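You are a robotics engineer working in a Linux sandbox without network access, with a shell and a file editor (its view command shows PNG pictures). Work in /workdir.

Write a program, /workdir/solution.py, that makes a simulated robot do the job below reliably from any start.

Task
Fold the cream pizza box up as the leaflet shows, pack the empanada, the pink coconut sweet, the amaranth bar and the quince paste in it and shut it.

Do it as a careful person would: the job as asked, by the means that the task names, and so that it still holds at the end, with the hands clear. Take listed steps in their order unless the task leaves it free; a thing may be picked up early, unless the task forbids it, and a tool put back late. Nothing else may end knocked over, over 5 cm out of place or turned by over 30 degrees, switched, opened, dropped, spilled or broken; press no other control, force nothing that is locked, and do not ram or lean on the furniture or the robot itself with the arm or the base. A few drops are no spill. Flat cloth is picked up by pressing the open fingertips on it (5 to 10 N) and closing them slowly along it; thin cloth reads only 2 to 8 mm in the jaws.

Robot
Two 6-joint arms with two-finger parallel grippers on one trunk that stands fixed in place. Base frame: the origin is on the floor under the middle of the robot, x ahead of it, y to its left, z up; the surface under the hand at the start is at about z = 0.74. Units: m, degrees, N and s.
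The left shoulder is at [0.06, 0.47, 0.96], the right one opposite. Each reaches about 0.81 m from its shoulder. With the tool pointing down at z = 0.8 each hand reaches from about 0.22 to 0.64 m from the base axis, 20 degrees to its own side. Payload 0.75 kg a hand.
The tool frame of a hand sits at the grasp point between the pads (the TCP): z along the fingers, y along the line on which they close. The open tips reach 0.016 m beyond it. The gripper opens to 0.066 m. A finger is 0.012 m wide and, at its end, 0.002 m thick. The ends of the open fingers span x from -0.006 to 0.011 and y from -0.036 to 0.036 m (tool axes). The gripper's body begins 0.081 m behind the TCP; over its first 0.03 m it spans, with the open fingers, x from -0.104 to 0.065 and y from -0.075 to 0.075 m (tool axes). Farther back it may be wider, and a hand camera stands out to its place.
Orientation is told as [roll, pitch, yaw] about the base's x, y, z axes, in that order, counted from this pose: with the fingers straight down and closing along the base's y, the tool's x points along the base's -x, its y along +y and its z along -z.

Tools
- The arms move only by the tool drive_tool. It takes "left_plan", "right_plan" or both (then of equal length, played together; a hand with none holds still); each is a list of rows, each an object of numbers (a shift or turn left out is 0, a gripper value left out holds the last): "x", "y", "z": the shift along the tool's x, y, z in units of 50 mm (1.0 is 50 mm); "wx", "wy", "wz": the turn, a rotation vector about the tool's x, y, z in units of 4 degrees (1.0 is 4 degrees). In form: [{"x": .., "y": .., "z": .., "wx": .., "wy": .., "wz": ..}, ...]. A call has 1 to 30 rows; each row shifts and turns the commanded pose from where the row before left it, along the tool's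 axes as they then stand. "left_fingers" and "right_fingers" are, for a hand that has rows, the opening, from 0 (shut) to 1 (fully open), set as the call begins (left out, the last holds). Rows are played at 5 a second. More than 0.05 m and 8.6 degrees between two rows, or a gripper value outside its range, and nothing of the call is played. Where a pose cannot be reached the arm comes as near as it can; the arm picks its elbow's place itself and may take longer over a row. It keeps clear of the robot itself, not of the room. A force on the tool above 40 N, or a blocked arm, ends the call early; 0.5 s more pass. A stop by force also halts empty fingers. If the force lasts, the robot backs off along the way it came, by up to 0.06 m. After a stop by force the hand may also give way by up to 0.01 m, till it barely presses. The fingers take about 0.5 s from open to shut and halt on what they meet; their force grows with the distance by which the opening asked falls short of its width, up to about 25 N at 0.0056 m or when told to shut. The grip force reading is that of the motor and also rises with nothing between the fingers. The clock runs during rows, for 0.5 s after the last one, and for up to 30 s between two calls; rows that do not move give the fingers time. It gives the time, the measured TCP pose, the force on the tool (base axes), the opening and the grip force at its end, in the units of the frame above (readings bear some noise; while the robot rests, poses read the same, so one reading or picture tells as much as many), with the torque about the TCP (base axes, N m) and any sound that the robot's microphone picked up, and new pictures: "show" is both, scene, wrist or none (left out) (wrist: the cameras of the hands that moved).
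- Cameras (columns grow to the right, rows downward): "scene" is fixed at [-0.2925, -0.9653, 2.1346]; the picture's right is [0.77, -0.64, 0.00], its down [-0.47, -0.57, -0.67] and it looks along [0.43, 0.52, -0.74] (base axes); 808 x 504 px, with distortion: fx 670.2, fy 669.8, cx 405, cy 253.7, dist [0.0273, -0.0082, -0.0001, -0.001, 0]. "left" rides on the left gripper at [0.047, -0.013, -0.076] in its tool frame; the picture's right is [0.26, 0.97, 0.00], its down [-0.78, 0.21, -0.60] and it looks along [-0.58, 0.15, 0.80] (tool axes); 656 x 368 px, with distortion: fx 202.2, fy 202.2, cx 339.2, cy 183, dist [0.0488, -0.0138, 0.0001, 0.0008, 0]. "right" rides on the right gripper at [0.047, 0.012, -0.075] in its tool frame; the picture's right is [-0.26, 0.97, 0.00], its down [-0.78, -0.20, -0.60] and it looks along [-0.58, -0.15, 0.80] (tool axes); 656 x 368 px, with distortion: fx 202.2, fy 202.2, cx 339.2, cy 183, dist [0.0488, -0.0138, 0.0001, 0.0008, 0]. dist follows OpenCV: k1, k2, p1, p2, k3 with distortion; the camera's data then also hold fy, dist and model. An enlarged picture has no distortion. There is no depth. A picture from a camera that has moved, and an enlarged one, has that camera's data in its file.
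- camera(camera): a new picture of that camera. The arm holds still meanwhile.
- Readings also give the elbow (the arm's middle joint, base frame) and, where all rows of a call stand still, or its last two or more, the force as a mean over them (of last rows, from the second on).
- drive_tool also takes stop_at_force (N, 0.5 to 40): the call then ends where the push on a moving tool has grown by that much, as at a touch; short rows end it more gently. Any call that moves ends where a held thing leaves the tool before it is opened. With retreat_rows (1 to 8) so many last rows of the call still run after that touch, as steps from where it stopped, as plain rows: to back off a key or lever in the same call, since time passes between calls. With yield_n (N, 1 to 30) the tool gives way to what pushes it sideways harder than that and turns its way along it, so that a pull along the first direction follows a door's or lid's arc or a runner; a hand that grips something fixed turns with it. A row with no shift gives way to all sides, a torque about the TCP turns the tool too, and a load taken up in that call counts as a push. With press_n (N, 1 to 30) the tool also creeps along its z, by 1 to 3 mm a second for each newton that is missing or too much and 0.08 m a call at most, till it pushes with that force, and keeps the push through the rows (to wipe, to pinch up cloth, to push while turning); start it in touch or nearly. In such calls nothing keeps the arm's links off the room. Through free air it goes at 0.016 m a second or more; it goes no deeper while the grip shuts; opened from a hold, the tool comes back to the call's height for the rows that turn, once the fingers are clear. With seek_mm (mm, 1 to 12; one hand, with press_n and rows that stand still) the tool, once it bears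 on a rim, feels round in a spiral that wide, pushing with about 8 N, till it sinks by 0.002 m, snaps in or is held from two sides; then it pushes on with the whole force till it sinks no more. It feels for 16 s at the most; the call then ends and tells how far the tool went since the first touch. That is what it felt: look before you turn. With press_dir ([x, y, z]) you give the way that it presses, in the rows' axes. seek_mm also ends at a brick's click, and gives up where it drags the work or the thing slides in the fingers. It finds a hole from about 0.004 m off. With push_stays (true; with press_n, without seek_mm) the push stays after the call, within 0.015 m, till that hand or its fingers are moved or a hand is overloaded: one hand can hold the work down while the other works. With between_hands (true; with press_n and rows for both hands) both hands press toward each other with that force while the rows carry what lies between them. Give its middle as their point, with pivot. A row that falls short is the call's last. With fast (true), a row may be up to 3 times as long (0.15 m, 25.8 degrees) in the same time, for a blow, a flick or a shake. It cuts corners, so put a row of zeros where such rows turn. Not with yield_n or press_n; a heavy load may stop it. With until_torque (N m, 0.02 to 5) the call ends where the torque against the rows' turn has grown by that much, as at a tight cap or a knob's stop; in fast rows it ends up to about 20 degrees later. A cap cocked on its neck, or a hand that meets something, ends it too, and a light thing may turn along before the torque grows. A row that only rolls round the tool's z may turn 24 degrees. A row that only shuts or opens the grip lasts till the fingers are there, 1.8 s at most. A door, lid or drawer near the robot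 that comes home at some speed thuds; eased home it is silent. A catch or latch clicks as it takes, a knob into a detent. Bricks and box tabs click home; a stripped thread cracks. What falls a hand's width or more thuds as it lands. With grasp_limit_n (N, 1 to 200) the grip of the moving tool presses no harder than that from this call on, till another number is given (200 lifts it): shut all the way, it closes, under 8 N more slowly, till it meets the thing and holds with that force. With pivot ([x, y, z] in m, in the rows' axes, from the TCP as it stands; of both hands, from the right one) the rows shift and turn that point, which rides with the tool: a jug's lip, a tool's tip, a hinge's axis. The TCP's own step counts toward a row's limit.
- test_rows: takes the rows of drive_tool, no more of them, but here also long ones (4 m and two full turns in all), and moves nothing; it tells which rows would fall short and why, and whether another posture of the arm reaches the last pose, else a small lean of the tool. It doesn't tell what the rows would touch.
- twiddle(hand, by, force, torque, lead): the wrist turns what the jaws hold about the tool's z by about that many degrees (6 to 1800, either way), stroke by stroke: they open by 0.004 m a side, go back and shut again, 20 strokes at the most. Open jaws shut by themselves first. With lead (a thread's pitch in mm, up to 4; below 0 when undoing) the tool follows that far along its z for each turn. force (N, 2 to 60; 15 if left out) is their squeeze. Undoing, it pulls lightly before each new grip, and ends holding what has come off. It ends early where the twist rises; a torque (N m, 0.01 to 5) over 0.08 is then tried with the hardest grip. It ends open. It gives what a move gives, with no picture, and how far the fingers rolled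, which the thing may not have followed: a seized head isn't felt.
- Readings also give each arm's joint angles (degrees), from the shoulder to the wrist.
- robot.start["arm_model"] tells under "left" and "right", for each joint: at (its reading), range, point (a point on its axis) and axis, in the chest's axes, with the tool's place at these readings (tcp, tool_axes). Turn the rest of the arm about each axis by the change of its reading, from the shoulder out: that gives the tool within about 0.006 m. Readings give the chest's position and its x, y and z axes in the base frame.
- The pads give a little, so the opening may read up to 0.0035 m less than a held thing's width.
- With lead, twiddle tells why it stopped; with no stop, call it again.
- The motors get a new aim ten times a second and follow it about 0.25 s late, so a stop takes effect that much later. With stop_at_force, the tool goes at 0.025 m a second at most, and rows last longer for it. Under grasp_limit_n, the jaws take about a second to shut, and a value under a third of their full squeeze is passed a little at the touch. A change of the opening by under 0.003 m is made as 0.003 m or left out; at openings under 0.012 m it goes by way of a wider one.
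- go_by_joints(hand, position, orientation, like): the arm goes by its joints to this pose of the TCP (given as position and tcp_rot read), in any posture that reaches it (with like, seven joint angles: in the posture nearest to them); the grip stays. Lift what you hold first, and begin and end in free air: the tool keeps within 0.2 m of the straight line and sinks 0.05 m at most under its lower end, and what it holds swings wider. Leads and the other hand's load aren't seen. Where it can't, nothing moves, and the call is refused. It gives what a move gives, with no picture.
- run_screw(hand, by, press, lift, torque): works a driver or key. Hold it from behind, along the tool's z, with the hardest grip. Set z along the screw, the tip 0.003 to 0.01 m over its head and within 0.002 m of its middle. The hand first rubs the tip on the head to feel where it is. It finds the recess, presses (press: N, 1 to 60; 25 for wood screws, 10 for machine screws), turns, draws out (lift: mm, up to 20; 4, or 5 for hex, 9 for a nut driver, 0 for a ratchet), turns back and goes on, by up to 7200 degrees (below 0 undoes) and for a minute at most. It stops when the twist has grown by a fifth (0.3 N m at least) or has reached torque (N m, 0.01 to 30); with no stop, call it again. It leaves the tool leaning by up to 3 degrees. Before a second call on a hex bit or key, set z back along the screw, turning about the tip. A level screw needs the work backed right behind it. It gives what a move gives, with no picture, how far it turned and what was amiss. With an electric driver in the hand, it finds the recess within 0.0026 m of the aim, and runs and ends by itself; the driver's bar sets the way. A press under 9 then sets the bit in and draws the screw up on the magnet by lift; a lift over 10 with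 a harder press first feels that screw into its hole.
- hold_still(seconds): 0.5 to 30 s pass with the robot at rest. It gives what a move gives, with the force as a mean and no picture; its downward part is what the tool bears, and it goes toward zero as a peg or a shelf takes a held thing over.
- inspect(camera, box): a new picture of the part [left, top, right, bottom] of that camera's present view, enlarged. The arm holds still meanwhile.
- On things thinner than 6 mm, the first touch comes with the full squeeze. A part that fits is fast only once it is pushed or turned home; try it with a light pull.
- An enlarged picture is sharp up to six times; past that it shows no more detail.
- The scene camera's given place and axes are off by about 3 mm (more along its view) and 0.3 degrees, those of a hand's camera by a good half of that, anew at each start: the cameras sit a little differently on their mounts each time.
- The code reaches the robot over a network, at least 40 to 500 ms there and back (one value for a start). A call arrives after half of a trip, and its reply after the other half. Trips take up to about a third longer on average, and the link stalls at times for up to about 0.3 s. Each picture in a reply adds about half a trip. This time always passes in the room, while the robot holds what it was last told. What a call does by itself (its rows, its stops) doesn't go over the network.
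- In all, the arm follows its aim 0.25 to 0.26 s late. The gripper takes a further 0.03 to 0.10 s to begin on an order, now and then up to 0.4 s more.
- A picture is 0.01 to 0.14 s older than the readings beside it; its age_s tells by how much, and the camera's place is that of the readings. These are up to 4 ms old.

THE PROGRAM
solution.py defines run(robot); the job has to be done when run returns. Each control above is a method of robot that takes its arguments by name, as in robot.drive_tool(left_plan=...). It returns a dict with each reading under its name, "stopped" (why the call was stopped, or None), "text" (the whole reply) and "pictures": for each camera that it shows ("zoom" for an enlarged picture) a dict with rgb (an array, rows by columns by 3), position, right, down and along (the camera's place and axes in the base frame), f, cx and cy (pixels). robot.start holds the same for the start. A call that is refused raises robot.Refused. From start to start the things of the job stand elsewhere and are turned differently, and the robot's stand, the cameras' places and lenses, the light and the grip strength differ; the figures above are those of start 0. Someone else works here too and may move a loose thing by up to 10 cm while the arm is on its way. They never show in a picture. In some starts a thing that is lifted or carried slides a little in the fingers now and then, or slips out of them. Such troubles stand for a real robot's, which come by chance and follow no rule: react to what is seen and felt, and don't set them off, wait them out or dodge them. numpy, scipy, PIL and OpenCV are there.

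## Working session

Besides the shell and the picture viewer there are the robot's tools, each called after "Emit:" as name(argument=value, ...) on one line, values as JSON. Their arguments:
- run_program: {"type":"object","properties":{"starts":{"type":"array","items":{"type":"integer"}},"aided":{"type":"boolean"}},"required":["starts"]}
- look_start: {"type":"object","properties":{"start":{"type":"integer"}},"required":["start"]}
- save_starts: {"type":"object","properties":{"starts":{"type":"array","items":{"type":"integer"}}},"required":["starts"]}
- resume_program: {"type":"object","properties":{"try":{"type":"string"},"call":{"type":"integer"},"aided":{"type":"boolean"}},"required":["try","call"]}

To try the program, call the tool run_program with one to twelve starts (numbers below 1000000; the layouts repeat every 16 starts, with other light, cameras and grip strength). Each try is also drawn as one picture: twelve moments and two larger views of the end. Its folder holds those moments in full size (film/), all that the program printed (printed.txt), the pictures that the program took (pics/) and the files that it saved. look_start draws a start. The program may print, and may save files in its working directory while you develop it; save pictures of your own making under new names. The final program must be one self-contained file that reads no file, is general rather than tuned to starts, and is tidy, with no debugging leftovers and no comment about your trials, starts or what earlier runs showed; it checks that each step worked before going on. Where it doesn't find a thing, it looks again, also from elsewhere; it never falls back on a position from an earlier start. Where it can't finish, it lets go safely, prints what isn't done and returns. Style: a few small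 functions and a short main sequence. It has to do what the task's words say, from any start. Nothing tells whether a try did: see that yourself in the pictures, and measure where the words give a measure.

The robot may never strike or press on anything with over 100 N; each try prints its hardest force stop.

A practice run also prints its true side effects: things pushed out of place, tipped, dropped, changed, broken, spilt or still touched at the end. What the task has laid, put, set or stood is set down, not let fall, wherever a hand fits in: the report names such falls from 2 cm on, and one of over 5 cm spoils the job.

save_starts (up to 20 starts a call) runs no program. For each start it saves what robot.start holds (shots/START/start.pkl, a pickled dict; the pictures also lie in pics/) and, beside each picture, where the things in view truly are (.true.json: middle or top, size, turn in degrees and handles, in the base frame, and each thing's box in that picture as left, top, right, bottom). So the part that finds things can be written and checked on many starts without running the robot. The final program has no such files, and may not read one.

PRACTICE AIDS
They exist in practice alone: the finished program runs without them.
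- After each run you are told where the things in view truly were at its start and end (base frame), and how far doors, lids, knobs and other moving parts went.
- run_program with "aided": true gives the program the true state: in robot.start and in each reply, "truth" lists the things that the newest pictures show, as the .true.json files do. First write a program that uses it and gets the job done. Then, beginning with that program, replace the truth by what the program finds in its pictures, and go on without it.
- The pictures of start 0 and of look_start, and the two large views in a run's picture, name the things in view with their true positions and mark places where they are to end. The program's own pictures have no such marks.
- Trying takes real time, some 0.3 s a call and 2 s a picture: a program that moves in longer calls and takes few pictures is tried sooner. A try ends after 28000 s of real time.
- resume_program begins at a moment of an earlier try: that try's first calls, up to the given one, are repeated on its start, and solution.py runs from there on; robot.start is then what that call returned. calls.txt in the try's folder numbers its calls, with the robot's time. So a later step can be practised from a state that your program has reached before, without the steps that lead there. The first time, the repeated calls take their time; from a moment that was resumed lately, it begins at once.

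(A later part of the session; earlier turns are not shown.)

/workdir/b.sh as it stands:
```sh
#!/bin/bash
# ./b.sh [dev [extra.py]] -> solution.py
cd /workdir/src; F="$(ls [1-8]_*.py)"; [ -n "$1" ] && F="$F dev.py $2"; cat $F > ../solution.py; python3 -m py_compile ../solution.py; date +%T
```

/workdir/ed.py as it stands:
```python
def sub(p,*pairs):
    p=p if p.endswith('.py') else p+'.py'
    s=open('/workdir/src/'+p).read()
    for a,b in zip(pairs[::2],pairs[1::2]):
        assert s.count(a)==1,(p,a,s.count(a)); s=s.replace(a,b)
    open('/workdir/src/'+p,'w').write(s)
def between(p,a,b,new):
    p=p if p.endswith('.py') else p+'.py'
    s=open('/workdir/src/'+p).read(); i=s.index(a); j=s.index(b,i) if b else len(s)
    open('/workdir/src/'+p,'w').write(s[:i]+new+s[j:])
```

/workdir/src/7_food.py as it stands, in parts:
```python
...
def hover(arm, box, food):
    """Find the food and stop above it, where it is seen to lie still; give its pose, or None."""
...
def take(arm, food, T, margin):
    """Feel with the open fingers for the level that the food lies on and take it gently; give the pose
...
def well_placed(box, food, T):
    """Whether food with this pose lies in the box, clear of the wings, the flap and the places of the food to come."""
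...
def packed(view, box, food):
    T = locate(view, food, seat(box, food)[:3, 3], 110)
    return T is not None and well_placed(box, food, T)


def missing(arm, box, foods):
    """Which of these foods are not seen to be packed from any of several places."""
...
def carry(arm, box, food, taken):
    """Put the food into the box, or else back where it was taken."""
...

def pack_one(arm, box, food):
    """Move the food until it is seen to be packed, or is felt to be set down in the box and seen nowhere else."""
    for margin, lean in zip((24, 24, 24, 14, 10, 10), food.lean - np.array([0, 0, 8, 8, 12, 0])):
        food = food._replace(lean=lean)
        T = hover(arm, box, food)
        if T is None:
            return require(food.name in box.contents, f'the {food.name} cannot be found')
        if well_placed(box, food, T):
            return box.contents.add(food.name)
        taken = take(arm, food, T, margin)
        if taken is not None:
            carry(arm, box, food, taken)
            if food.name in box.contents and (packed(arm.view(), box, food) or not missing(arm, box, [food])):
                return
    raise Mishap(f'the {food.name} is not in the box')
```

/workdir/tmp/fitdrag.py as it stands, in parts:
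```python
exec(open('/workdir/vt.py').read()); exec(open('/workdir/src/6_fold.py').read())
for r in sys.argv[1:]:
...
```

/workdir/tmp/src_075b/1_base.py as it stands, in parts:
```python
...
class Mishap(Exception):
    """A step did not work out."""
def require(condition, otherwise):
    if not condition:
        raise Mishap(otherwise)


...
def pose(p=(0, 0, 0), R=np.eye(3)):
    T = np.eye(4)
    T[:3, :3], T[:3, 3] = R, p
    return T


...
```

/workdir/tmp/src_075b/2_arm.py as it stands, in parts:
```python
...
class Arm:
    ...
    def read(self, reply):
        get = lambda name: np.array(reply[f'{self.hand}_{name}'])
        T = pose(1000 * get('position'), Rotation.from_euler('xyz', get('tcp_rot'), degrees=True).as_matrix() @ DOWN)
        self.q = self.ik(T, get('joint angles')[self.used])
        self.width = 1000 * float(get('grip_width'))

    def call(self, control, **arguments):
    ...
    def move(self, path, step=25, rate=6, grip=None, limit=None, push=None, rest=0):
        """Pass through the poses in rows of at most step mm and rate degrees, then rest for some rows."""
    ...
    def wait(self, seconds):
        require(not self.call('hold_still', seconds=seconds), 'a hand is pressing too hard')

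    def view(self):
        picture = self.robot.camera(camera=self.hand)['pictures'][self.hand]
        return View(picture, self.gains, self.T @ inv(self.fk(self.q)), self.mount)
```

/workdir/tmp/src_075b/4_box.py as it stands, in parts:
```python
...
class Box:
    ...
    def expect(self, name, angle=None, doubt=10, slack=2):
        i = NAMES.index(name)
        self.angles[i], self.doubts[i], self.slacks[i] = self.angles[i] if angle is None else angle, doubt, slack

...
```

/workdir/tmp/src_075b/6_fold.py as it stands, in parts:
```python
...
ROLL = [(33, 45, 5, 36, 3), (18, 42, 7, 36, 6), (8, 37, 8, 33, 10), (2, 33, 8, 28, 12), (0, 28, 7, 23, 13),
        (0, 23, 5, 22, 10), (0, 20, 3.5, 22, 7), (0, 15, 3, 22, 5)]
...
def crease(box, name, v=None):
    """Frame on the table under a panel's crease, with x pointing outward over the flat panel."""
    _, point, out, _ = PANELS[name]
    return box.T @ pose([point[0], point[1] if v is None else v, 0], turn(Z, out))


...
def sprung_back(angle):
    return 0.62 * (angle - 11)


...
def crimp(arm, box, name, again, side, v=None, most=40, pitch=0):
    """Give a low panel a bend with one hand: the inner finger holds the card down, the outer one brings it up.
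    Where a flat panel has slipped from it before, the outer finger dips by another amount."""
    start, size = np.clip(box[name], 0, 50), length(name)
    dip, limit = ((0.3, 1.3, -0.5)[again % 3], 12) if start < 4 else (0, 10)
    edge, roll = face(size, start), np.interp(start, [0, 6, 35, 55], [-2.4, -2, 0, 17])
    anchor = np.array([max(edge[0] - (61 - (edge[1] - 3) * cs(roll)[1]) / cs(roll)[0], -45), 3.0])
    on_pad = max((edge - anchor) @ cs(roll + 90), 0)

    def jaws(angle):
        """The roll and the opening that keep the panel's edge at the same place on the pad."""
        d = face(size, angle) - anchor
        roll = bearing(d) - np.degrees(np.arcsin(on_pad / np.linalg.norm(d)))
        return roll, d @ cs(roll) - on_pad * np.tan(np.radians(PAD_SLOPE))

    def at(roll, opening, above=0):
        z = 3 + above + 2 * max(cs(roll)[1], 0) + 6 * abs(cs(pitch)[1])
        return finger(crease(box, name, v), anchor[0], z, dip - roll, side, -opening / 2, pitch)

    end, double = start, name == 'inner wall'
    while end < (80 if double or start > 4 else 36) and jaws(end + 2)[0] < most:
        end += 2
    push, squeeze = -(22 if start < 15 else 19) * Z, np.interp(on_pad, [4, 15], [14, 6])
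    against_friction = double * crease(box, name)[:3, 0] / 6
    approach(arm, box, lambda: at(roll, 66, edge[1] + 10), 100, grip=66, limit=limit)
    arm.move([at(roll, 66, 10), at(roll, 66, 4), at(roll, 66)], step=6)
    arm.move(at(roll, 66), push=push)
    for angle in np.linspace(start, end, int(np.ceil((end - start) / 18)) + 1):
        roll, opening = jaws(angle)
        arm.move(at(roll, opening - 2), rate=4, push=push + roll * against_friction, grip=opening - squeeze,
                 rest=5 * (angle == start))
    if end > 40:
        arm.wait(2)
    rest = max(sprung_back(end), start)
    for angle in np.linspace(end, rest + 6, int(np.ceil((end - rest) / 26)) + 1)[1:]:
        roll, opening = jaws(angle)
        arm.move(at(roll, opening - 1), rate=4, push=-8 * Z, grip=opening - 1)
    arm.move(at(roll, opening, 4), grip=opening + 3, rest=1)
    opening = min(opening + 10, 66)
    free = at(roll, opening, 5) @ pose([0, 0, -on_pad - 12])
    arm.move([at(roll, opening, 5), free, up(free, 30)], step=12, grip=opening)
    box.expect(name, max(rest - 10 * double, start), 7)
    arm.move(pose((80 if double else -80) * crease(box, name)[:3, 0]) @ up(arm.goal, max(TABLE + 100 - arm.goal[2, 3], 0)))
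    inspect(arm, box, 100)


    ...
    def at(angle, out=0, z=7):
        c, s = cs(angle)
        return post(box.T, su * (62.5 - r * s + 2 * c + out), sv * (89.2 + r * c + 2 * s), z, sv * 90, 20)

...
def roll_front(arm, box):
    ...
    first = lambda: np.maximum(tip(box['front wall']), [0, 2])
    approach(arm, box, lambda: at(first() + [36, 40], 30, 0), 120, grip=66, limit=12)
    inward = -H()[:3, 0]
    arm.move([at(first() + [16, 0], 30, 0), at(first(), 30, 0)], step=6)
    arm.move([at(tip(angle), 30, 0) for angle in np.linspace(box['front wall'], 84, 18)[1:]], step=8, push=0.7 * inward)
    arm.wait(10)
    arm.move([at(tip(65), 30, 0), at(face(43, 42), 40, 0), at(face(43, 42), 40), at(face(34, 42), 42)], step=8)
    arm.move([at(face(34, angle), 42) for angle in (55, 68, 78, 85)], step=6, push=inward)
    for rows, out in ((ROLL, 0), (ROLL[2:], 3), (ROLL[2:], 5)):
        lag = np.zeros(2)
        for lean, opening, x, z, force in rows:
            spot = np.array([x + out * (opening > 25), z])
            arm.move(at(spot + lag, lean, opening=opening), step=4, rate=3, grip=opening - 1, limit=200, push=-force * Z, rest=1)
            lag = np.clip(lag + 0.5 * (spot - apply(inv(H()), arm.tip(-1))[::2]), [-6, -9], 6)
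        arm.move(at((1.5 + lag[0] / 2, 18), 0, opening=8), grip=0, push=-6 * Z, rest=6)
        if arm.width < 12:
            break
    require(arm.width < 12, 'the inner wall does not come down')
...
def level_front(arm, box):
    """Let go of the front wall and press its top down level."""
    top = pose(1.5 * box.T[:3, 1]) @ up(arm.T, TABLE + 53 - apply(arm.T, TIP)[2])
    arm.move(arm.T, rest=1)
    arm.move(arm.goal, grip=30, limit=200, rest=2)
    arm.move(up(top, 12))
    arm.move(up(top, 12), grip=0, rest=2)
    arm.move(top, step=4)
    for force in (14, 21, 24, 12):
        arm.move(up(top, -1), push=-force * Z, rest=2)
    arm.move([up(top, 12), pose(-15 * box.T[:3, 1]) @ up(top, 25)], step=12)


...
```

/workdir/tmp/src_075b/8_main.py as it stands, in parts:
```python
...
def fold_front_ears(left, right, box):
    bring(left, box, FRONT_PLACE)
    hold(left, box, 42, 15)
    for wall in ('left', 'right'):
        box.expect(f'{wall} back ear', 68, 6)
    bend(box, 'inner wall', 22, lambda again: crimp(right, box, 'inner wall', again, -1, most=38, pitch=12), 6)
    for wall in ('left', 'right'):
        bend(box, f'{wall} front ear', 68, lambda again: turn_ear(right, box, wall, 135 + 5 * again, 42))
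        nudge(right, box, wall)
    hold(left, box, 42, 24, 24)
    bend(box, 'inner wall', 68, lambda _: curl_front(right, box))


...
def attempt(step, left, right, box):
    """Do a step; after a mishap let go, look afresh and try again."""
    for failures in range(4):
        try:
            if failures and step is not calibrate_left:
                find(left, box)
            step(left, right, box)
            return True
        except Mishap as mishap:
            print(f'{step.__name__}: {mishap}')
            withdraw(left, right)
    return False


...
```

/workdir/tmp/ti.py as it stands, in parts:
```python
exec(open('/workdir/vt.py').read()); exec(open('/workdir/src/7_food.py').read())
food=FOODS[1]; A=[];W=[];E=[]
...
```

```bash
cd /workdir && cp -r src tmp/src_077 && cat > tmp/e.py <<'E'
from ed import *
sub('2_arm.py',
"""        self.width = 1000 * float(get('grip_width'))
""",
"""        self.width, self.grip = 1000 * float(get('grip_width')), float(get('grasp_force'))
""")
sub('6_fold.py',
"""    dip, limit = ((0.3, 1.3, -0.5)[again % 3], 12) if start < 4 else (0, 10)
""",
"""    double = name == 'inner wall'
    dip, limit = ((0.3, 1.3, -0.5)[again % 3], 12) if start < 4 else (0, 12 if double else 10)
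""",
"""    end, double = start, name == 'inner wall'
""",
"""    end = start
""",
"""    against_friction = double * crease(box, name)[:3, 0] / 6
""", "",
"""        arm.move(at(roll, opening - 2), rate=4, push=push + roll * against_friction, grip=opening - squeeze,
                 rest=5 * (angle == start))
    if end > 40:
        arm.wait(2)
    rest = max(sprung_back(end), start)
""",
"""        arm.move(at(roll, opening - 2), rate=4, push=push, grip=opening - squeeze, rest=5 * (angle == start))
    caught, rest = arm.grip > 2, max(sprung_back(end), start)
    if end > 40:
        arm.move(arm.goal, push=0.8 * push, rest=8)
""",
"""    box.expect(name, max(rest - 10 * double, start), 7)
""",
"""    box.expect(name, max(rest - 10 * double, start) if caught else start, 7)
""",
"""    for rows, out in ((ROLL, 0), (ROLL[2:], 3), (ROLL[2:], 5)):
""",
"""    for lean, opening in ((39, 59), (36, 52)):
        arm.move(at((5, 36), lean, opening=opening), step=4, grip=opening - 1)
    for rows, out in ((ROLL, 0), (ROLL[2:], 3), (ROLL[2:], 5)):
""",
"pose(1.5 * box.T[:3, 1])", "pose(2.3 * box.T[:3, 1])",
"for force in (14, 21, 24, 12):", "for force in (14, 21, 26, 12):")
sub('8_main.py', "most=38, pitch=12), 6)", "most=36, pitch=14), 6)",
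"""        except Mishap as mishap:
            print(f'{step.__name__}: {mishap}')""",
"""        except (Mishap, np.linalg.LinAlgError) as mishap:
            print(f'{step.__name__}: {mishap}')""")
between('7_food.py', "def pack_one(", None, '''def pack_one(arm, box, food):
    """Move the food until it has been set down in the box and is seen to lie well there, or is seen nowhere else.
    Food that has slipped into the box is taken up again, if the fingers fit round it."""
    for failures, (margin, lean) in enumerate(zip((24, 24, 24, 14, 10, 10), food.lean - np.array([0, 0, 8, 8, 12, 0]))):
        food = food._replace(lean=lean)
        T = hover(arm, box, food)
        if T is None:
            return require(food.name in box.contents, f'the {food.name} cannot be found')
        if well_placed(box, food, T) and (food.name in box.contents or failures > 4):
            return box.contents.add(food.name)
        taken = take(arm, food, T, margin)
        if taken is not None:
            carry(arm, box, food, taken)
            if food.name in box.contents and (packed(arm.view(), box, food) or not missing(arm, box, [food])):
                return
    raise Mishap(f'the {food.name} is not in the box')

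''')
E
PYTHONPATH=. python3 tmp/e.py; ./lgs.sh 077 'INJECT|FOODS|BLOCKED' 170
```

```text
== runs/077_start76/
INJECT 2 empa [-33. -87.  72.] FELL [ 19. -67.  -1.] 3.0 90 width 0
== runs/077_start77/
INJECT 3 empa [-30. -17.  53.] FELL [-31. -13.   3.] 89.0 0 width 0
INJECT 2 amar [ 34. -67.  72.] FELL [ 40. -54.   3.] 86.0 50 width 0
  BLOCKED
== runs/077_start78/
== runs/077_start79/
INJECT 1 empa [ -29. -150.   44.] FELL [ -28. -143.    0.] 89.0 0 width 0
INJECT 2 amar [ 33. -99.  72.] FELL [  38. -163.    0.] -85.0 171 width 0
INJECT 3 pink [-26. -37.  51.] FELL [-27. -36.   3.] 49.0 0 width 0
INJECT 2 quin [  32. -133.   71.] FELL [  33. -130.    0.] 93.0 0 width 0
FOODS empa [-32  38   3] y93 t0; amar [31 37  3] y-86 t180; pink [-27 -36   3] y49 t0; quin [ 32 -36   3] y91 t0;
== runs/077_start80/
INJECT 1 empa [ -10. -192.   44.] FELL [ -11. -176.   -3.] -79.0 34 width 31
INJECT 2 amar [ 33. -96.  75.] FELL [ 32. -97.  68.] -87.0 0 width 0
INJECT 2 pink [-28. -76.  73.] FELL [-30. -26.   3.] 96.0 180 width 0
INJECT 3 quin [ 29. -34.  53.] FELL [ 29. -34.   3.] -85.0 0 width 1
FOODS empa [-34  46   3] y89 t0; amar [29 40  3] y94 t180; pink [-30 -26   3] y96 t180; quin [ 29 -34   3] y-85 t0;
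== runs/077_start81/
INJECT 2 empa [-31. -61.  74.] FELL [-19. -51.  -7.] -61.0 53 width 0
  BLOCKED
INJECT 2 amar [ 32. -58.  73.] FELL [ 32. -51.   3.] -87.0 47 width 0
INJECT 3 pink [-28. -37.  50.] FELL [-29. -28.   3.] -163.0 0 width 0
INJECT 1 quin [  58. -179.   42.] FELL [  58. -174.    9.] -108.0 0 width 0
FOODS empa [-30  30  -1] y-88 t90; amar [33 35  3] y-140 t0; pink [-29 -28   3] y-163 t0; quin [ 30 -32   3] y-88 t0;
== runs/077_start82/
INJECT 3 empa [-32. -14.  52.] FELL [-33.  -6.   3.] 89.0 0 width 0
INJECT 1 amar [  43. -180.   45.] FELL [  53. -168.    0.] 76.0 13 width 0
INJECT 2 pink [ -27. -101.   69.] FELL [ -18. -146.    0.] -46.0 180 width 0
INJECT 2 quin [  31. -121.   70.] FELL [  48. -161.    0.] -74.0 168 width 1
FOODS empa [-29  35   3] y85 t0; amar [31 48  3] y91 t0; pink [-21 -34   3] y-45 t180; quin [ 36 -27   3] y-90 t180;
== runs/077_start83/
INJECT 3 empa [-30.  -1.  53.] FELL [-30.   1.   3.] -88.0 0 width 0
INJECT 2 amar [ 32. -28.  74.] FELL [ 35. -22.   3.] -89.0 0 width 0
INJECT 2 pink [-28. -67.  73.] FELL [-16. -22.   3.] 140.0 180 width 0
INJECT 1 quin [  67. -189.   45.] FELL [  69. -183.    9.] -115.0 0 width 0
FOODS empa [-31  33   3] y-89 t0; amar [31 38  3] y-86 t0; pink [-18 -22   2] y139 t179; quin [ 29 -33   3] y-89 t0;
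== runs/077_start84/
INJECT 1 empa [  -5. -169.   45.] FELL [ -17. -152.   -1.] 57.0 26 width 0
INJECT 2 amar [ 33. -98.  73.] FELL [  39. -157.    0.] -93.0 170 width 0
INJECT 2 pink [-26. -71.  72.] FELL [-28. -26.   3.] 34.0 180 width 0
INJECT 3 quin [ 33. -32.  54.] FELL [ 32. -31.   3.] 90.0 0 width 0
FOODS empa [-32  41   3] y88 t0; amar [32 44  3] y-89 t180; pink [-28 -26   3] y34 t180; quin [ 32 -31   3] y90 t0;
== runs/077_start85/
INJECT 2 empa [-33. -67.  73.] FELL [-52. -45.  -7.] 58.0 90 width 0
  BLOCKED
  BLOCKED
INJECT 2 amar [ 31. -32.  74.] FELL [ 33. -31.   3.] 94.0 0 width 0
INJECT 1 pink [ -10. -160.   42.] FELL [ -13. -155.    0.] 31.0 0 width 0
INJECT 3 quin [ 32. -32.  54.] FELL [ 30. -29.   3.] 93.0 0 width 0
FOODS empa [-31  24  -1] y95 t90; amar [32 37  3] y94 t0; pink [-29 -37   3] y120 t0; quin [ 30 -29   3] y93 t0;
```

```bash
cd /workdir && ./b.sh dev
```

```text
04:45:09
```

Emit:
run_program(starts=[86,87,88,89,90,91,92,93,94,95,96,98], aided=true)

```text
start 86: the program ran to its end; ended at 1581 s after 904 calls; force stops 0; side effects: none; picture: runs/078_start86/film.png
truly, at the start (base frame, m): cream pizza box middle [0.402, 0.051, 0.741], turned 5.0 degrees; empanada middle [0.54, -0.337, 0.759], turned -75.0 degrees; cream pizza box inside top [0.402, 0.053, 0.743], turned 5.0 degrees; pink coconut sweet middle [0.458, -0.366, 0.759], turned -165.0 degrees; amaranth bar middle [0.431, -0.267, 0.758], turned -79.0 degrees; quince paste middle [0.51, -0.238, 0.758], turned -71.0 degrees; cream pizza box left side middle [0.296, 0.042, 0.741], turned to 0.0 degrees (shut 90.0, open 0.0); cream pizza box left back ear middle [0.287, 0.152, 0.741], turned to 0.0 degrees (shut 90.0, open 0.0); cream pizza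 box back wall middle [0.392, 0.162, 0.741], turned to -0.0 degrees (shut 90.0, open 0.0); cream pizza box left front ear middle [0.306, -0.07, 0.741], turned to -0.0 degrees (shut 90.0, open 0.0); cream pizza box front wall middle [0.412, -0.06, 0.741], turned to -0.0 degrees (shut 90.0, open 0.0); cream pizza box wall top middle [0.414, -0.088, 0.741], turned to -0.0 degrees (shut 90.0, open 0.0); sweets board middle [0.484, -0.302, 0.744], turned -165.0 degrees; cream pizza box right side middle [0.508, 0.06, 0.741], turned to 0.0 degrees (shut 90.0, open 0.0); cream pizza box inner wall middle [0.417, -0.115, 0.741], turned to 0.0 degrees (shut 90.0, open 0.0); cream pizza box right back ear middle [0.498, 0.171, 0.741], turned to 0.0 degrees (shut 90.0, open 0.0)
truly, at the end (base frame, m): cream pizza box middle [0.386, -0.061, 0.741], turned 0.0 degrees; cream pizza box inside top [0.386, -0.059, 0.743], turned 0.0 degrees; cream pizza box wall top middle [0.386, -0.145, 0.791], turned to 87.7 degrees (shut 90.0, open 0.0); cream pizza box left front ear middle [0.334, -0.145, 0.766], turned to 89.6 degrees (shut 90.0, open 0.0); cream pizza box front wall middle [0.386, -0.148, 0.766], turned to 89.4 degrees (shut 90.0, open 0.0); cream pizza box lid flap middle [0.386, -0.136, 0.77], turned to 86.9 degrees (shut 90.0, open 0.0); cream pizza box inner wall middle [0.386, -0.141, 0.767], turned to 91.4 degrees (shut 90.0, open 0.0); cream pizza box lid middle [0.386, -0.054, 0.79], turned to 92.8 degrees (shut 90.0, open 0.0); cream pizza box left lid wing middle [0.309, -0.058, 0.771], turned to 91.5 degrees (shut 90.0, open 0.0); cream pizza box left side middle [0.304, -0.062, 0.766], turned to 89.2 degrees (shut 90.0, open 0.0); sweets board middle [0.484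, -0.302, 0.744], turned -165.0 degrees; cream pizza box right lid wing middle [0.461, -0.057, 0.771], turned to 95.6 degrees (shut 90.0, open 0.0); cream pizza box right side middle [0.468, -0.061, 0.766], turned to 89.2 degrees (shut 90.0, open 0.0); cream pizza box left back ear middle [0.331, 0.022, 0.766], turned to 89.5 degrees (shut 90.0, open 0.0); cream pizza box back wall middle [0.385, 0.027, 0.766], turned to 87.5 degrees (shut 90.0, open 0.0)
truly, parts that move: cream pizza box left side turns from 90 (shut) to 0 (open) degrees: 0 at the start, 0 to 139 on the way, 89.2 at the end; cream pizza box left back ear turns from 90 (shut) to 0 (open) degrees: 0 at the start, -9.3 to 150.5 on the way, 89.5 at the end; cream pizza box back wall turns from 90 (shut) to 0 (open) degrees: -0 at the start, -0.4 to 90.5 on the way, 87.5 at the end; cream pizza box left front ear turns from 90 (shut) to 0 (open) degrees: -0 at the start, -19.9 to 135.8 on the way, 89.6 at the end; cream pizza box front wall turns from 90 (shut) to 0 (open) degrees: -0 at the start, -0.1 to 90.6 on the way, 89.4 at the end; cream pizza box wall top turns from 90 (shut) to 0 (open) degrees: -0 at the start, -0 to 89.5 on the way, 87.7 at the end; cream pizza box right side turns from 90 (shut) to 0 (open) degrees: 0 at the start, 0 to 143.9 on the way, 89.2 at the end; cream pizza box inner wall turns from 90 (shut) to 0 (open) degrees: 0 at the start, 0 to 150.1 on the way, 91.4 at the end

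start 87: the program ran to its end; ended at 1462 s after 832 calls; force stops 0; side effects: none; picture: runs/078_start87/film.png
truly, at the start (base frame, m): cream pizza box middle [0.465, 0.104, 0.741], turned 1.0 degrees; empanada middle [0.337, -0.304, 0.759], turned -177.0 degrees; cream pizza box inside top [0.465, 0.106, 0.743], turned 1.0 degrees; pink coconut sweet middle [0.326, -0.218, 0.759], turned 93.0 degrees; amaranth bar middle [0.429, -0.213, 0.758], turned 179.0 degrees; quince paste middle [0.44, -0.296, 0.758], turned -173.0 degrees; cream pizza box left front ear middle [0.362, -0.011, 0.741], turned to -0.0 degrees (shut 90.0, open 0.0); cream pizza box left side middle [0.359, 0.102, 0.741], turned to 0.0 degrees (shut 90.0, open 0.0); sweets board middle [0.383, -0.257, 0.744], turned 93.0 degrees; cream pizza box front wall middle [0.468, -0.007, 0.741], turned to -0.0 degrees (shut 90.0, open 0.0); cream pizza box wall top middle [0.469, -0.035, 0.741], turned to -0.0 degrees (shut 90.0, open 0.0); cream pizza box inner wall middle [0.469, -0.062, 0.741], turned to 0.0 degrees (shut 90.0, open 0.0); cream pizza box left back ear middle [0.356, 0.212, 0.741], turned to 0.0 degrees (shut 90.0, open 0.0); cream pizza box back wall middle [0.462, 0.216, 0.741], turned to -0.0 degrees (shut 90.0, open 0.0); cream pizza box right front ear middle [0.574, -0.005, 0.741], turned to -0.0 degrees (shut 90.0, open 0.0); cream pizza box right side middle [0.571, 0.107, 0.741], turned to 0.0 degrees (shut 90.0, open 0.0)
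truly, at the end (base frame, m): cream pizza box middle [0.395, -0.046, 0.741], turned 3.0 degrees; cream pizza box inside top [0.395, -0.044, 0.743], turned 3.0 degrees; cream pizza box wall top middle [0.4, -0.129, 0.791], turned to 82.3 degrees (shut 90.0, open 0.0); sweets board middle [0.383, -0.257, 0.744], turned 93.0 degrees; cream pizza box left front ear middle [0.347, -0.132, 0.766], turned to 89.6 degrees (shut 90.0, open 0.0); cream pizza box front wall middle [0.4, -0.132, 0.766], turned to 89.5 degrees (shut 90.0, open 0.0); cream pizza box inner wall middle [0.399, -0.125, 0.767], turned to 96.8 degrees (shut 90.0, open 0.0); cream pizza box lid flap middle [0.399, -0.121, 0.767], turned to 86.0 degrees (shut 90.0, open 0.0); cream pizza box left side middle [0.314, -0.05, 0.766], turned to 89.4 degrees (shut 90.0, open 0.0); cream pizza box left lid wing middle [0.319, -0.045, 0.77], turned to 92.1 degrees (shut 90.0, open 0.0); cream pizza box lid middle [0.395, -0.039, 0.789], turned to 93.7 degrees (shut 90.0, open 0.0); cream pizza box right lid wing middle [0.47, -0.038, 0.77], turned to 96.3 degrees (shut 90.0, open 0.0); cream pizza box right side middle [0.477, -0.042, 0.766], turned to 89.4 degrees (shut 90.0, open 0.0); cream pizza box left back ear middle [0.337, 0.035, 0.766], turned to 89.6 degrees (shut 90.0, open 0.0); cream pizza box back wall middle [0.391, 0.042, 0.766], turned to 87.6 degrees (shut 90.0, open 0.0)
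truly, parts that move: cream pizza box left front ear turns from 90 (shut) to 0 (open) degrees: -0 at the start, -24.6 to 134 on the way, 89.6 at the end; cream pizza box left side turns from 90 (shut) to 0 (open) degrees: 0 at the start, 0 to 140 on the way, 89.4 at the end; cream pizza box front wall turns from 90 (shut) to 0 (open) degrees: -0 at the start, -0.1 to 90.6 on the way, 89.5 at the end; cream pizza box wall top turns from 90 (shut) to 0 (open) degrees: -0 at the start, -0 to 84.1 on the way, 82.3 at the end; cream pizza box inner wall turns from 90 (shut) to 0 (open) degrees: 0 at the start, -0.1 to 149.9 on the way, 96.8 at the end; cream pizza box left back ear turns from 90 (shut) to 0 (open) degrees: 0 at the start, -11.4 to 153.8 on the way, 89.6 at the end; cream pizza box back wall turns from 90 (shut) to 0 (open) degrees: -0 at the start, -0.1 to 90.5 on the way, 87.6 at the end; cream pizza box right front ear turns from 90 (shut) to 0 (open) degrees: -0 at the start, -24.2 to 138 on the way, 89.6 at the end

start 88: the program ran to its end; ended at 1511 s after 867 calls; force stops 0; side effects: none; picture: runs/078_start88/film.png
truly, at the start (base frame, m): cream pizza box middle [0.471, 0.051, 0.741], turned 9.0 degrees; empanada middle [0.388, -0.271, 0.759], turned 93.0 degrees; cream pizza box inside top [0.471, 0.053, 0.743], turned 9.0 degrees; pink coconut sweet middle [0.474, -0.259, 0.759], turned 3.0 degrees; amaranth bar middle [0.48, -0.362, 0.758], turned 89.0 degrees; quince paste middle [0.396, -0.374, 0.758], turned 97.0 degrees; cream pizza box left side middle [0.366, 0.034, 0.741], turned to -0.0 degrees (shut 90.0, open 0.0); cream pizza box left front ear middle [0.384, -0.077, 0.741], turned to -0.0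 degrees (shut 90.0, open 0.0); cream pizza box left back ear middle [0.349, 0.144, 0.741], turned to 0.0 degrees (shut 90.0, open 0.0); cream pizza box front wall middle [0.488, -0.059, 0.741], turned to -0.0 degrees (shut 90.0, open 0.0); cream pizza box wall top middle [0.493, -0.086, 0.741], turned to -0.0 degrees (shut 90.0, open 0.0); cream pizza box back wall middle [0.453, 0.161, 0.741], turned to -0.0 degrees (shut 90.0, open 0.0); cream pizza box inner wall middle [0.497, -0.114, 0.741], turned to 0.0 degrees (shut 90.0, open 0.0); sweets board middle [0.435, -0.316, 0.744], turned 3.0 degrees; cream pizza box left lid wing middle [0.341, 0.254, 0.741], turned to 0.0 degrees (shut 90.0, open 0.0); cream pizza box right side middle [0.576, 0.068, 0.741], turned to -0.0 degrees (shut 90.0, open 0.0)
truly, at the end (base frame, m): cream pizza box middle [0.408, -0.05, 0.741], turned 5.0 degrees; cream pizza box inside top [0.408, -0.048, 0.743], turned 5.0 degrees; cream pizza box wall top middle [0.416, -0.133, 0.791], turned to 87.3 degrees (shut 90.0, open 0.0); cream pizza box left front ear middle [0.364, -0.138, 0.766], turned to 89.6 degrees (shut 90.0, open 0.0); cream pizza box front wall middle [0.416, -0.136, 0.766], turned to 89.4 degrees (shut 90.0, open 0.0); cream pizza box inner wall middle [0.415, -0.129, 0.767], turned to 91.9 degrees (shut 90.0, open 0.0); cream pizza box lid flap middle [0.415, -0.125, 0.768], turned to 86.2 degrees (shut 90.0, open 0.0); sweets board middle [0.435, -0.316, 0.744], turned 3.0 degrees; cream pizza box left side middle [0.326, -0.058, 0.766], turned to 89.5 degrees (shut 90.0, open 0.0); cream pizza box left lid wing middle [0.331, -0.053, 0.77], turned to 91.8 degrees (shut 90.0, open 0.0); cream pizza box lid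 middle [0.407, -0.043, 0.789], turned to 93.5 degrees (shut 90.0, open 0.0); cream pizza box right lid wing middle [0.483, -0.039, 0.77], turned to 93.7 degrees (shut 90.0, open 0.0); cream pizza box right side middle [0.489, -0.042, 0.766], turned to 89.3 degrees (shut 90.0, open 0.0); cream pizza box left back ear middle [0.346, 0.028, 0.766], turned to 89.4 degrees (shut 90.0, open 0.0); cream pizza box back wall middle [0.4, 0.037, 0.766], turned to 87.5 degrees (shut 90.0, open 0.0)
truly, parts that move: cream pizza box left side turns from 90 (shut) to 0 (open) degrees: -0 at the start, -0 to 140.2 on the way, 89.5 at the end; cream pizza box left front ear turns from 90 (shut) to 0 (open) degrees: -0 at the start, -24 to 137.2 on the way, 89.6 at the end; cream pizza box left back ear turns from 90 (shut) to 0 (open) degrees: 0 at the start, -11.8 to 154.4 on the way, 89.4 at the end; cream pizza box front wall turns from 90 (shut) to 0 (open) degrees: -0 at the start, -0.1 to 90.7 on the way, 89.4 at the end; cream pizza box wall top turns from 90 (shut) to 0 (open) degrees: -0 at the start, -0 to 89.1 on the way, 87.3 at the end; cream pizza box back wall turns from 90 (shut) to 0 (open) degrees: -0 at the start, -0.1 to 90.5 on the way, 87.5 at the end; cream pizza box inner wall turns from 90 (shut) to 0 (open) degrees: 0 at the start, 0 to 150.9 on the way, 91.9 at the end; cream pizza box left lid wing turns from 90 (shut) to 0 (open) degrees: 0 at the start, 0 to 156.2 on the way, 91.8 at the end

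start 89: the program ran to its end; ended at 1675 s after 856 calls; force stops 0; side effects: none; picture: runs/078_start89/film.png
truly, at the start (base frame, m): cream pizza box middle [0.399, 0.026, 0.741], turned -8.0 degrees; empanada middle [0.413, -0.248, 0.759], turned 102.0 degrees; cream pizza box inside top [0.399, 0.028, 0.743], turned -8.0 degrees; pink coconut sweet middle [0.496, -0.224, 0.759], turned 12.0 degrees; amaranth bar middle [0.517, -0.325, 0.758], turned 98.0 degrees; quince paste middle [0.436, -0.348, 0.758], turned 106.0 degrees; cream pizza box left side middle [0.294, 0.042, 0.741], turned to 0.0 degrees (shut 90.0, open 0.0); cream pizza box left front ear middle [0.278, -0.07, 0.741], turned to -0.0 degrees (shut 90.0, open 0.0); cream pizza box inner wall middle [0.375, -0.139, 0.741], turned to 0.0 degrees (shut 90.0, open 0.0); sweets board middle [0.466, -0.286, 0.744], turned 12.0 degrees; cream pizza box front wall middle [0.383, -0.084, 0.741], turned to -0.0 degrees (shut 90.0, open 0.0); cream pizza box wall top middle [0.379, -0.112, 0.741], turned to -0.0 degrees (shut 90.0, open 0.0); cream pizza box left back ear middle [0.31, 0.151, 0.741], turned to 0.0 degrees (shut 90.0, open 0.0); cream pizza box back wall middle [0.415, 0.136, 0.741], turned to -0.0 degrees (shut 90.0, open 0.0); cream pizza box right front ear middle [0.487, -0.101, 0.741], turned to -0.0 degrees (shut 90.0, open 0.0); cream pizza box right side middle [0.504, 0.011, 0.741], turned to 0.0 degrees (shut 90.0, open 0.0)
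truly, at the end (base frame, m): cream pizza box middle [0.395, -0.052, 0.741], turned -1.0 degrees; cream pizza box inside top [0.395, -0.051, 0.743], turned -1.0 degrees; cream pizza box wall top middle [0.394, -0.136, 0.791], turned to 87.8 degrees (shut 90.0, open 0.0); cream pizza box left front ear middle [0.341, -0.135, 0.766], turned to 89.6 degrees (shut 90.0, open 0.0); cream pizza box front wall middle [0.394, -0.139, 0.766], turned to 89.4 degrees (shut 90.0, open 0.0); cream pizza box lid flap middle [0.394, -0.128, 0.772], turned to 87.4 degrees (shut 90.0, open 0.0); cream pizza box inner wall middle [0.394, -0.132, 0.767], turned to 91.4 degrees (shut 90.0, open 0.0); sweets board middle [0.466, -0.286, 0.744], turned 12.0 degrees; cream pizza box lid middle [0.395, -0.045, 0.791], turned to 92.2 degrees (shut 90.0, open 0.0); cream pizza box left lid wing middle [0.319, -0.048, 0.772], turned to 93.3 degrees (shut 90.0, open 0.0); cream pizza box left side middle [0.313, -0.051, 0.766], turned to 89.2 degrees (shut 90.0, open 0.0); cream pizza box right lid wing middle [0.47, -0.05, 0.772], turned to 95.5 degrees (shut 90.0, open 0.0); cream pizza box right side middle [0.477, -0.053, 0.766], turned to 89.2 degrees (shut 90.0, open 0.0); cream pizza box left back ear middle [0.342, 0.032, 0.766], turned to 89.4 degrees (shut 90.0, open 0.0); cream pizza box back wall middle [0.396, 0.035, 0.766], turned to 87.4 degrees (shut 90.0, open 0.0)
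truly, parts that move: cream pizza box left side turns from 90 (shut) to 0 (open) degrees: 0 at the start, 0 to 140 on the way, 89.2 at the end; cream pizza box left front ear turns from 90 (shut) to 0 (open) degrees: -0 at the start, -24.5 to 132.1 on the way, 89.6 at the end; cream pizza box inner wall turns from 90 (shut) to 0 (open) degrees: 0 at the start, 0 to 148.1 on the way, 91.4 at the end; cream pizza box front wall turns from 90 (shut) to 0 (open) degrees: -0 at the start, -0.1 to 90.6 on the way, 89.4 at the end; cream pizza box wall top turns from 90 (shut) to 0 (open) degrees: -0 at the start, -0 to 89.5 on the way, 87.8 at the end; cream pizza box left back ear turns from 90 (shut) to 0 (open) degrees: 0 at the start, -11.4 to 152.7 on the way, 89.4 at the end; cream pizza box back wall turns from 90 (shut) to 0 (open) degrees: -0 at the start, -0.1 to 90.5 on the way, 87.4 at the end; cream pizza box right front ear turns from 90 (shut) to 0 (open) degrees: -0 at the start, -23.9 to 139 on the way, 89.6 at the end

start 90: the program ran to its end; ended at 1492 s after 853 calls; force stops 3, the hardest at 40 N; side effects: sweet box front is still touched; sweet box lid is still touched; picture: runs/078_start90/film.png
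truly, at the start (base frame, m): cream pizza box middle [0.517, 0.189, 0.741], turned -29.0 degrees; empanada middle [0.442, -0.297, 0.759], turned 152.0 degrees; cream pizza box inside top [0.518, 0.19, 0.743], turned -29.0 degrees; pink coconut sweet middle [0.477, -0.217, 0.759], turned 62.0 degrees; amaranth bar middle [0.568, -0.266, 0.758], turned 148.0 degrees; quince paste middle [0.534, -0.343, 0.758], turned 156.0 degrees; sweets board middle [0.505, -0.28, 0.744], turned 62.0 degrees; cream pizza box left front ear middle [0.37, 0.141, 0.741], turned to -0.0 degrees (shut 90.0, open 0.0); cream pizza box inner wall middle [0.437, 0.043, 0.741], turned to 0.0 degrees (shut 90.0, open 0.0); cream pizza box wall top middle [0.45, 0.067, 0.741], turned to -0.0 degrees (shut 90.0, open 0.0); cream pizza box front wall middle [0.464, 0.091, 0.741], turned to -0.0 degrees (shut 90.0, open 0.0); cream pizza box left side middle [0.424, 0.24, 0.741], turned to 0.0 degrees (shut 90.0, open 0.0); cream pizza box right front ear middle [0.556, 0.039, 0.741], turned to -0.0 degrees (shut 90.0, open 0.0)
truly, at the end (base frame, m): cream pizza box middle [0.442, -0.062, 0.741], turned -24.0 degrees; empanada middle [0.422, -0.022, 0.753], turned -108.0 degrees; cream pizza box inside top [0.443, -0.061, 0.743], turned -24.0 degrees; pink coconut sweet middle [0.401, -0.079, 0.753], turned 128.0 degrees; amaranth bar middle [0.485, -0.045, 0.752], turned -115.0 degrees; quince paste middle [0.457, -0.106, 0.752], turned -115.0 degrees; cream pizza box wall top middle [0.408, -0.138, 0.791], turned to 85.9 degrees (shut 90.0, open 0.0); cream pizza box front wall middle [0.406, -0.141, 0.766], turned to 90.3 degrees (shut 90.0, open 0.0); cream pizza box lid middle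 [0.47, -0.002, 0.853], turned to 62.6 degrees (shut 90.0, open 0.0); cream pizza box inner wall middle [0.409, -0.135, 0.767], turned to 93.3 degrees (shut 90.0, open 0.0); cream pizza box right lid wing middle [0.531, -0.05, 0.845], turned to 94.2 degrees (shut 90.0, open 0.0); cream pizza box lid flap middle [0.443, -0.061, 0.919], turned to 61.5 degrees (shut 90.0, open 0.0); cream pizza box left lid wing middle [0.392, 0.014, 0.845], turned to 89.8 degrees (shut 90.0, open 0.0); cream pizza box back wall middle [0.483, 0.027, 0.763], turned to 60.5 degrees (shut 90.0, open 0.0); cream pizza box right side middle [0.517, -0.096, 0.766], turned to 89.5 degrees (shut 90.0, open 0.0); cream pizza box left side middle [0.368, -0.029, 0.766], turned to 88.9 degrees (shut 90.0, open 0.0)
truly, parts that move: cream pizza box left front ear turns from 90 (shut) to 0 (open) degrees: -0 at the start, -26.6 to 136.5 on the way, 89.6 at the end; cream pizza box inner wall turns from 90 (shut) to 0 (open) degrees: 0 at the start, 0 to 148 on the way, 93.3 at the end; cream pizza box wall top turns from 90 (shut) to 0 (open) degrees: -0 at the start, -0 to 88.7 on the way, 85.9 at the end; cream pizza box front wall turns from 90 (shut) to 0 (open) degrees: -0 at the start, -0.1 to 90.6 on the way, 90.3 at the end; cream pizza box left side turns from 90 (shut) to 0 (open) degrees: 0 at the start, 0 to 139.8 on the way, 88.9 at the end; cream pizza box right front ear turns from 90 (shut) to 0 (open) degrees: -0 at the start, -24.9 to 137.1 on the way, 89.6 at the end; cream pizza box right side turns from 90 (shut) to 0 (open) degrees: 0 at the start, 0 to 140.9 on the way, 89.5 at the end; cream pizza box back wall turns from 90 (shut) to 0 (open) degrees: -0 at the start, -0.1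 to 90.5 on the way, 60.5 at the end
shut: the left hand was stopped
shut: the left hand was stopped

start 91: the program ran to its end; ended at 1755 s after 1082 calls; force stops 0; side effects: none; picture: runs/078_start91/film.png
truly, at the start (base frame, m): cream pizza box middle [0.382, 0.055, 0.741], turned 52.0 degrees; empanada middle [0.377, -0.336, 0.759], turned 178.0 degrees; cream pizza box inside top [0.381, 0.056, 0.743], turned 52.0 degrees; pink coconut sweet middle [0.374, -0.249, 0.759], turned 88.0 degrees; amaranth bar middle [0.477, -0.253, 0.758], turned 174.0 degrees; quince paste middle [0.48, -0.337, 0.758], turned -178.0 degrees; cream pizza box left side middle [0.316, -0.028, 0.741], turned to 0.0 degrees (shut 90.0, open 0.0); cream pizza box left back ear middle [0.23, 0.041, 0.741], turned to 0.0 degrees (shut 90.0, open 0.0); cream pizza box left front ear middle [0.405, -0.098, 0.741], turned to -0.0 degrees (shut 90.0, open 0.0); cream pizza box back wall middle [0.295, 0.124, 0.741], turned to -0.0 degrees (shut 90.0, open 0.0); sweets board middle [0.427, -0.293, 0.744], turned 88.0 degrees; cream pizza box front wall middle [0.469, -0.014, 0.741], turned to -0.0 degrees (shut 90.0, open 0.0); cream pizza box left lid wing middle [0.15, 0.117, 0.741], turned to 0.0 degrees (shut 90.0, open 0.0); cream pizza box wall top middle [0.491, -0.031, 0.741], turned to -0.0 degrees (shut 90.0, open 0.0); cream pizza box inner wall middle [0.513, -0.048, 0.741], turned to -0.0 degrees (shut 90.0, open 0.0); cream pizza box lid middle [0.212, 0.19, 0.741], turned to -0.0 degrees (shut 90.0, open 0.0)
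truly, at the end (base frame, m): cream pizza box middle [0.396, -0.059, 0.741], turned 2.0 degrees; cream pizza box inside top [0.395, -0.057, 0.743], turned 2.0 degrees; cream pizza box wall top middle [0.398, -0.142, 0.791], turned to 88.1 degrees (shut 90.0, open 0.0); cream pizza box left front ear middle [0.346, -0.144, 0.766], turned to 89.6 degrees (shut 90.0, open 0.0); cream pizza box front wall middle [0.398, -0.146, 0.766], turned to 89.4 degrees (shut 90.0, open 0.0); cream pizza box lid flap middle [0.398, -0.134, 0.769], turned to 86.7 degrees (shut 90.0, open 0.0); cream pizza box inner wall middle [0.398, -0.139, 0.767], turned to 91.1 degrees (shut 90.0, open 0.0); sweets board middle [0.428, -0.293, 0.744], turned 88.0 degrees; cream pizza box left lid wing middle [0.319, -0.057, 0.771], turned to 91.6 degrees (shut 90.0, open 0.0); cream pizza box left side middle [0.314, -0.061, 0.766], turned to 89.3 degrees (shut 90.0, open 0.0); cream pizza box lid middle [0.395, -0.052, 0.79], turned to 93.0 degrees (shut 90.0, open 0.0); cream pizza box right lid wing middle [0.471, -0.053, 0.771], turned to 95.4 degrees (shut 90.0, open 0.0); cream pizza box right side middle [0.477, -0.056, 0.766], turned to 89.3 degrees (shut 90.0, open 0.0); cream pizza box left back ear middle [0.339, 0.023, 0.766], turned to 89.4 degrees (shut 90.0, open 0.0); cream pizza box back wall middle [0.393, 0.029, 0.766], turned to 87.5 degrees (shut 90.0, open 0.0)
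truly, parts that move: cream pizza box left side turns from 90 (shut) to 0 (open) degrees: 0 at the start, 0 to 140 on the way, 89.3 at the end; cream pizza box left back ear turns from 90 (shut) to 0 (open) degrees: 0 at the start, -11.3 to 153.8 on the way, 89.4 at the end; cream pizza box left front ear turns from 90 (shut) to 0 (open) degrees: -0 at the start, -18.5 to 132.9 on the way, 89.6 at the end; cream pizza box back wall turns from 90 (shut) to 0 (open) degrees: -0 at the start, -1.7 to 90.5 on the way, 87.5 at the end; cream pizza box front wall turns from 90 (shut) to 0 (open) degrees: -0 at the start, -0.1 to 90.6 on the way, 89.4 at the end; cream pizza box left lid wing turns from 90 (shut) to 0 (open) degrees: 0 at the start, 0 to 155.5 on the way, 91.6 at the end; cream pizza box wall top turns from 90 (shut) to 0 (open) degrees: -0 at the start, -3.5 to 89.9 on the way, 88.1 at the end; cream pizza box inner wall turns from 90 (shut) to 0 (open) degrees: -0 at the start, -0 to 148.4 on the way, 91.1 at the end
fold_front: the inner wall does not come down

start 92: the program ran to its end; ended at 1535 s after 883 calls; force stops 0; side effects: none; picture: runs/078_start92/film.png
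truly, at the start (base frame, m): cream pizza box middle [0.461, 0.041, 0.741], turned -8.0 degrees; empanada middle [0.463, -0.394, 0.759], turned -104.0 degrees; cream pizza box inside top [0.461, 0.043, 0.743], turned -8.0 degrees; pink coconut sweet middle [0.377, -0.381, 0.759], turned 166.0 degrees; amaranth bar middle [0.401, -0.281, 0.758], turned -108.0 degrees; quince paste middle [0.484, -0.294, 0.758], turned -100.0 degrees; sweets board middle [0.431, -0.337, 0.744], turned 166.0 degrees; cream pizza box left side middle [0.355, 0.055, 0.741], turned to 0.0 degrees (shut 90.0, open 0.0); cream pizza box left front ear middle [0.341, -0.056, 0.741], turned to -0.0 degrees (shut 90.0, open 0.0); cream pizza box left back ear middle [0.37, 0.165, 0.741], turned to 0.0 degrees (shut 90.0, open 0.0); cream pizza box front wall middle [0.446, -0.069, 0.741], turned to -0.0 degrees (shut 90.0, open 0.0); cream pizza box inner wall middle [0.438, -0.124, 0.741], turned to 0.0 degrees (shut 90.0, open 0.0); cream pizza box wall top middle [0.442, -0.097, 0.741], turned to -0.0 degrees (shut 90.0, open 0.0); cream pizza box back wall middle [0.475, 0.151, 0.741], turned to -0.0 degrees (shut 90.0, open 0.0); cream pizza box right front ear middle [0.551, -0.084, 0.741], turned to -0.0 degrees (shut 90.0, open 0.0); cream pizza box right side middle [0.566, 0.027, 0.741], turned to 0.0 degrees (shut 90.0, open 0.0)
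truly, at the end (base frame, m): cream pizza box middle [0.384, -0.056, 0.741], turned 0.0 degrees; cream pizza box inside top [0.384, -0.054, 0.743], turned 0.0 degrees; cream pizza box wall top middle [0.384, -0.14, 0.791], turned to 88.1 degrees (shut 90.0, open 0.0); cream pizza box left front ear middle [0.331, -0.139, 0.766], turned to 89.6 degrees (shut 90.0, open 0.0); cream pizza box front wall middle [0.384, -0.143, 0.766], turned to 89.4 degrees (shut 90.0, open 0.0); cream pizza box lid flap middle [0.384, -0.131, 0.77], turned to 86.9 degrees (shut 90.0, open 0.0); cream pizza box inner wall middle [0.384, -0.136, 0.767], turned to 91.1 degrees (shut 90.0, open 0.0); sweets board middle [0.431, -0.337, 0.744], turned 166.0 degrees; cream pizza box lid middle [0.384, -0.049, 0.79], turned to 92.7 degrees (shut 90.0, open 0.0); cream pizza box left lid wing middle [0.308, -0.052, 0.771], turned to 92.1 degrees (shut 90.0, open 0.0); cream pizza box left side middle [0.302, -0.056, 0.766], turned to 89.2 degrees (shut 90.0, open 0.0); cream pizza box right lid wing middle [0.46, -0.053, 0.771], turned to 92.7 degrees (shut 90.0, open 0.0); cream pizza box right side middle [0.466, -0.057, 0.766], turned to 89.2 degrees (shut 90.0, open 0.0); cream pizza box left back ear middle [0.33, 0.028, 0.766], turned to 89.4 degrees (shut 90.0, open 0.0); cream pizza box back wall middle [0.385, 0.032, 0.766], turned to 87.4 degrees (shut 90.0, open 0.0)
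truly, parts that move: cream pizza box left side turns from 90 (shut) to 0 (open) degrees: 0 at the start, 0 to 139.9 on the way, 89.2 at the end; cream pizza box left front ear turns from 90 (shut) to 0 (open) degrees: -0 at the start, -26.3 to 137.5 on the way, 89.6 at the end; cream pizza box left back ear turns from 90 (shut) to 0 (open) degrees: 0 at the start, -11.2 to 152.1 on the way, 89.4 at the end; cream pizza box front wall turns from 90 (shut) to 0 (open) degrees: -0 at the start, -0.1 to 90.6 on the way, 89.4 at the end; cream pizza box inner wall turns from 90 (shut) to 0 (open) degrees: 0 at the start, 0 to 150 on the way, 91.1 at the end; cream pizza box wall top turns from 90 (shut) to 0 (open) degrees: -0 at the start, -0 to 89.9 on the way, 88.1 at the end; cream pizza box back wall turns from 90 (shut) to 0 (open) degrees: -0 at the start, -0.1 to 90.5 on the way, 87.4 at the end; cream pizza box right front ear turns from 90 (shut) to 0 (open) degrees: -0 at the start, -23.9 to 137.7 on the way, 89.6 at the end

start 93: the program ran to its end; ended at 1562 s after 988 calls; force stops 1, the hardest at 42 N; side effects: none; picture: runs/078_start93/film.png
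truly, at the start (base frame, m): cream pizza box middle [0.435, 0.091, 0.741], turned 31.0 degrees; empanada middle [0.476, -0.284, 0.759], turned 117.0 degrees; cream pizza box inside top [0.434, 0.093, 0.743], turned 31.0 degrees; pink coconut sweet middle [0.549, -0.238, 0.759], turned 27.0 degrees; amaranth bar middle [0.597, -0.33, 0.758], turned 113.0 degrees; quince paste middle [0.525, -0.374, 0.758], turned 121.0 degrees; cream pizza box left side middle [0.344, 0.037, 0.741], turned to 0.0 degrees (shut 90.0, open 0.0); cream pizza box left front ear middle [0.402, -0.06, 0.741], turned to -0.0 degrees (shut 90.0, open 0.0); cream pizza box left back ear middle [0.287, 0.132, 0.741], turned to 0.0 degrees (shut 90.0, open 0.0); cream pizza box front wall middle [0.492, -0.004, 0.741], turned to -0.0 degrees (shut 90.0, open 0.0); cream pizza box wall top middle [0.506, -0.028, 0.741], turned to -0.0 degrees (shut 90.0, open 0.0); cream pizza box back wall middle [0.378, 0.187, 0.741], turned to -0.0 degrees (shut 90.0, open 0.0); cream pizza box inner wall middle [0.52, -0.052, 0.741], turned to 0.0 degrees (shut 90.0, open 0.0); sweets board middle [0.537, -0.306, 0.744], turned 27.0 degrees; cream pizza box right side middle [0.526, 0.146, 0.741], turned to -0.0 degrees (shut 90.0, open 0.0); cream pizza box right front ear middle [0.584, 0.049, 0.741], turned to -0.0 degrees (shut 90.0, open 0.0)
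truly, at the end (base frame, m): cream pizza box middle [0.384, -0.059, 0.741], turned -1.0 degrees; cream pizza box inside top [0.384, -0.058, 0.743], turned -1.0 degrees; cream pizza box wall top middle [0.382, -0.143, 0.791], turned to 85.0 degrees (shut 90.0, open 0.0); cream pizza box front wall middle [0.382, -0.146, 0.766], turned to 89.4 degrees (shut 90.0, open 0.0); cream pizza box inner wall middle [0.382, -0.139, 0.767], turned to 94.1 degrees (shut 90.0, open 0.0); cream pizza box lid flap middle [0.382, -0.135, 0.769], turned to 86.6 degrees (shut 90.0, open 0.0); cream pizza box lid middle [0.385, -0.052, 0.79], turned to 93.1 degrees (shut 90.0, open 0.0); cream pizza box left lid wing middle [0.308, -0.053, 0.771], turned to 90.9 degrees (shut 90.0, open 0.0); cream pizza box left side middle [0.303, -0.057, 0.766], turned to 90.7 degrees (shut 90.0, open 0.0); cream pizza box right lid wing middle [0.46, -0.057, 0.771], turned to 93.1 degrees (shut 90.0, open 0.0); cream pizza box right side middle [0.466, -0.061, 0.766], turned to 90.6 degrees (shut 90.0, open 0.0); sweets board middle [0.538, -0.306, 0.744], turned 27.0 degrees; cream pizza box back wall middle [0.387, 0.028, 0.766], turned to 87.5 degrees (shut 90.0, open 0.0)
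truly, parts that move: cream pizza box left side turns from 90 (shut) to 0 (open) degrees: 0 at the start, 0 to 141.6 on the way, 90.7 at the end; cream pizza box left front ear turns from 90 (shut) to 0 (open) degrees: -0 at the start, -22.6 to 137.4 on the way, 89.6 at the end; cream pizza box left back ear turns from 90 (shut) to 0 (open) degrees: 0 at the start, -14.7 to 151.3 on the way, 89.5 at the end; cream pizza box front wall turns from 90 (shut) to 0 (open) degrees: -0 at the start, -0.1 to 90.7 on the way, 89.4 at the end; cream pizza box wall top turns from 90 (shut) to 0 (open) degrees: -0 at the start, -8.4 to 86.6 on the way, 85 at the end; cream pizza box back wall turns from 90 (shut) to 0 (open) degrees: -0 at the start, -0.1 to 90.5 on the way, 87.5 at the end; cream pizza box inner wall turns from 90 (shut) to 0 (open) degrees: 0 at the start, 0 to 144.2 on the way, 94.1 at the end; cream pizza box right side turns from 90 (shut) to 0 (open) degrees: -0 at the start, -0 to 138.5 on the way, 90.6 at the end
fold_front_ears: the right hand was stopped

start 94: the program ran to its end; ended at 1444 s after 869 calls; force stops 0; side effects: none; picture: runs/078_start94/film.png
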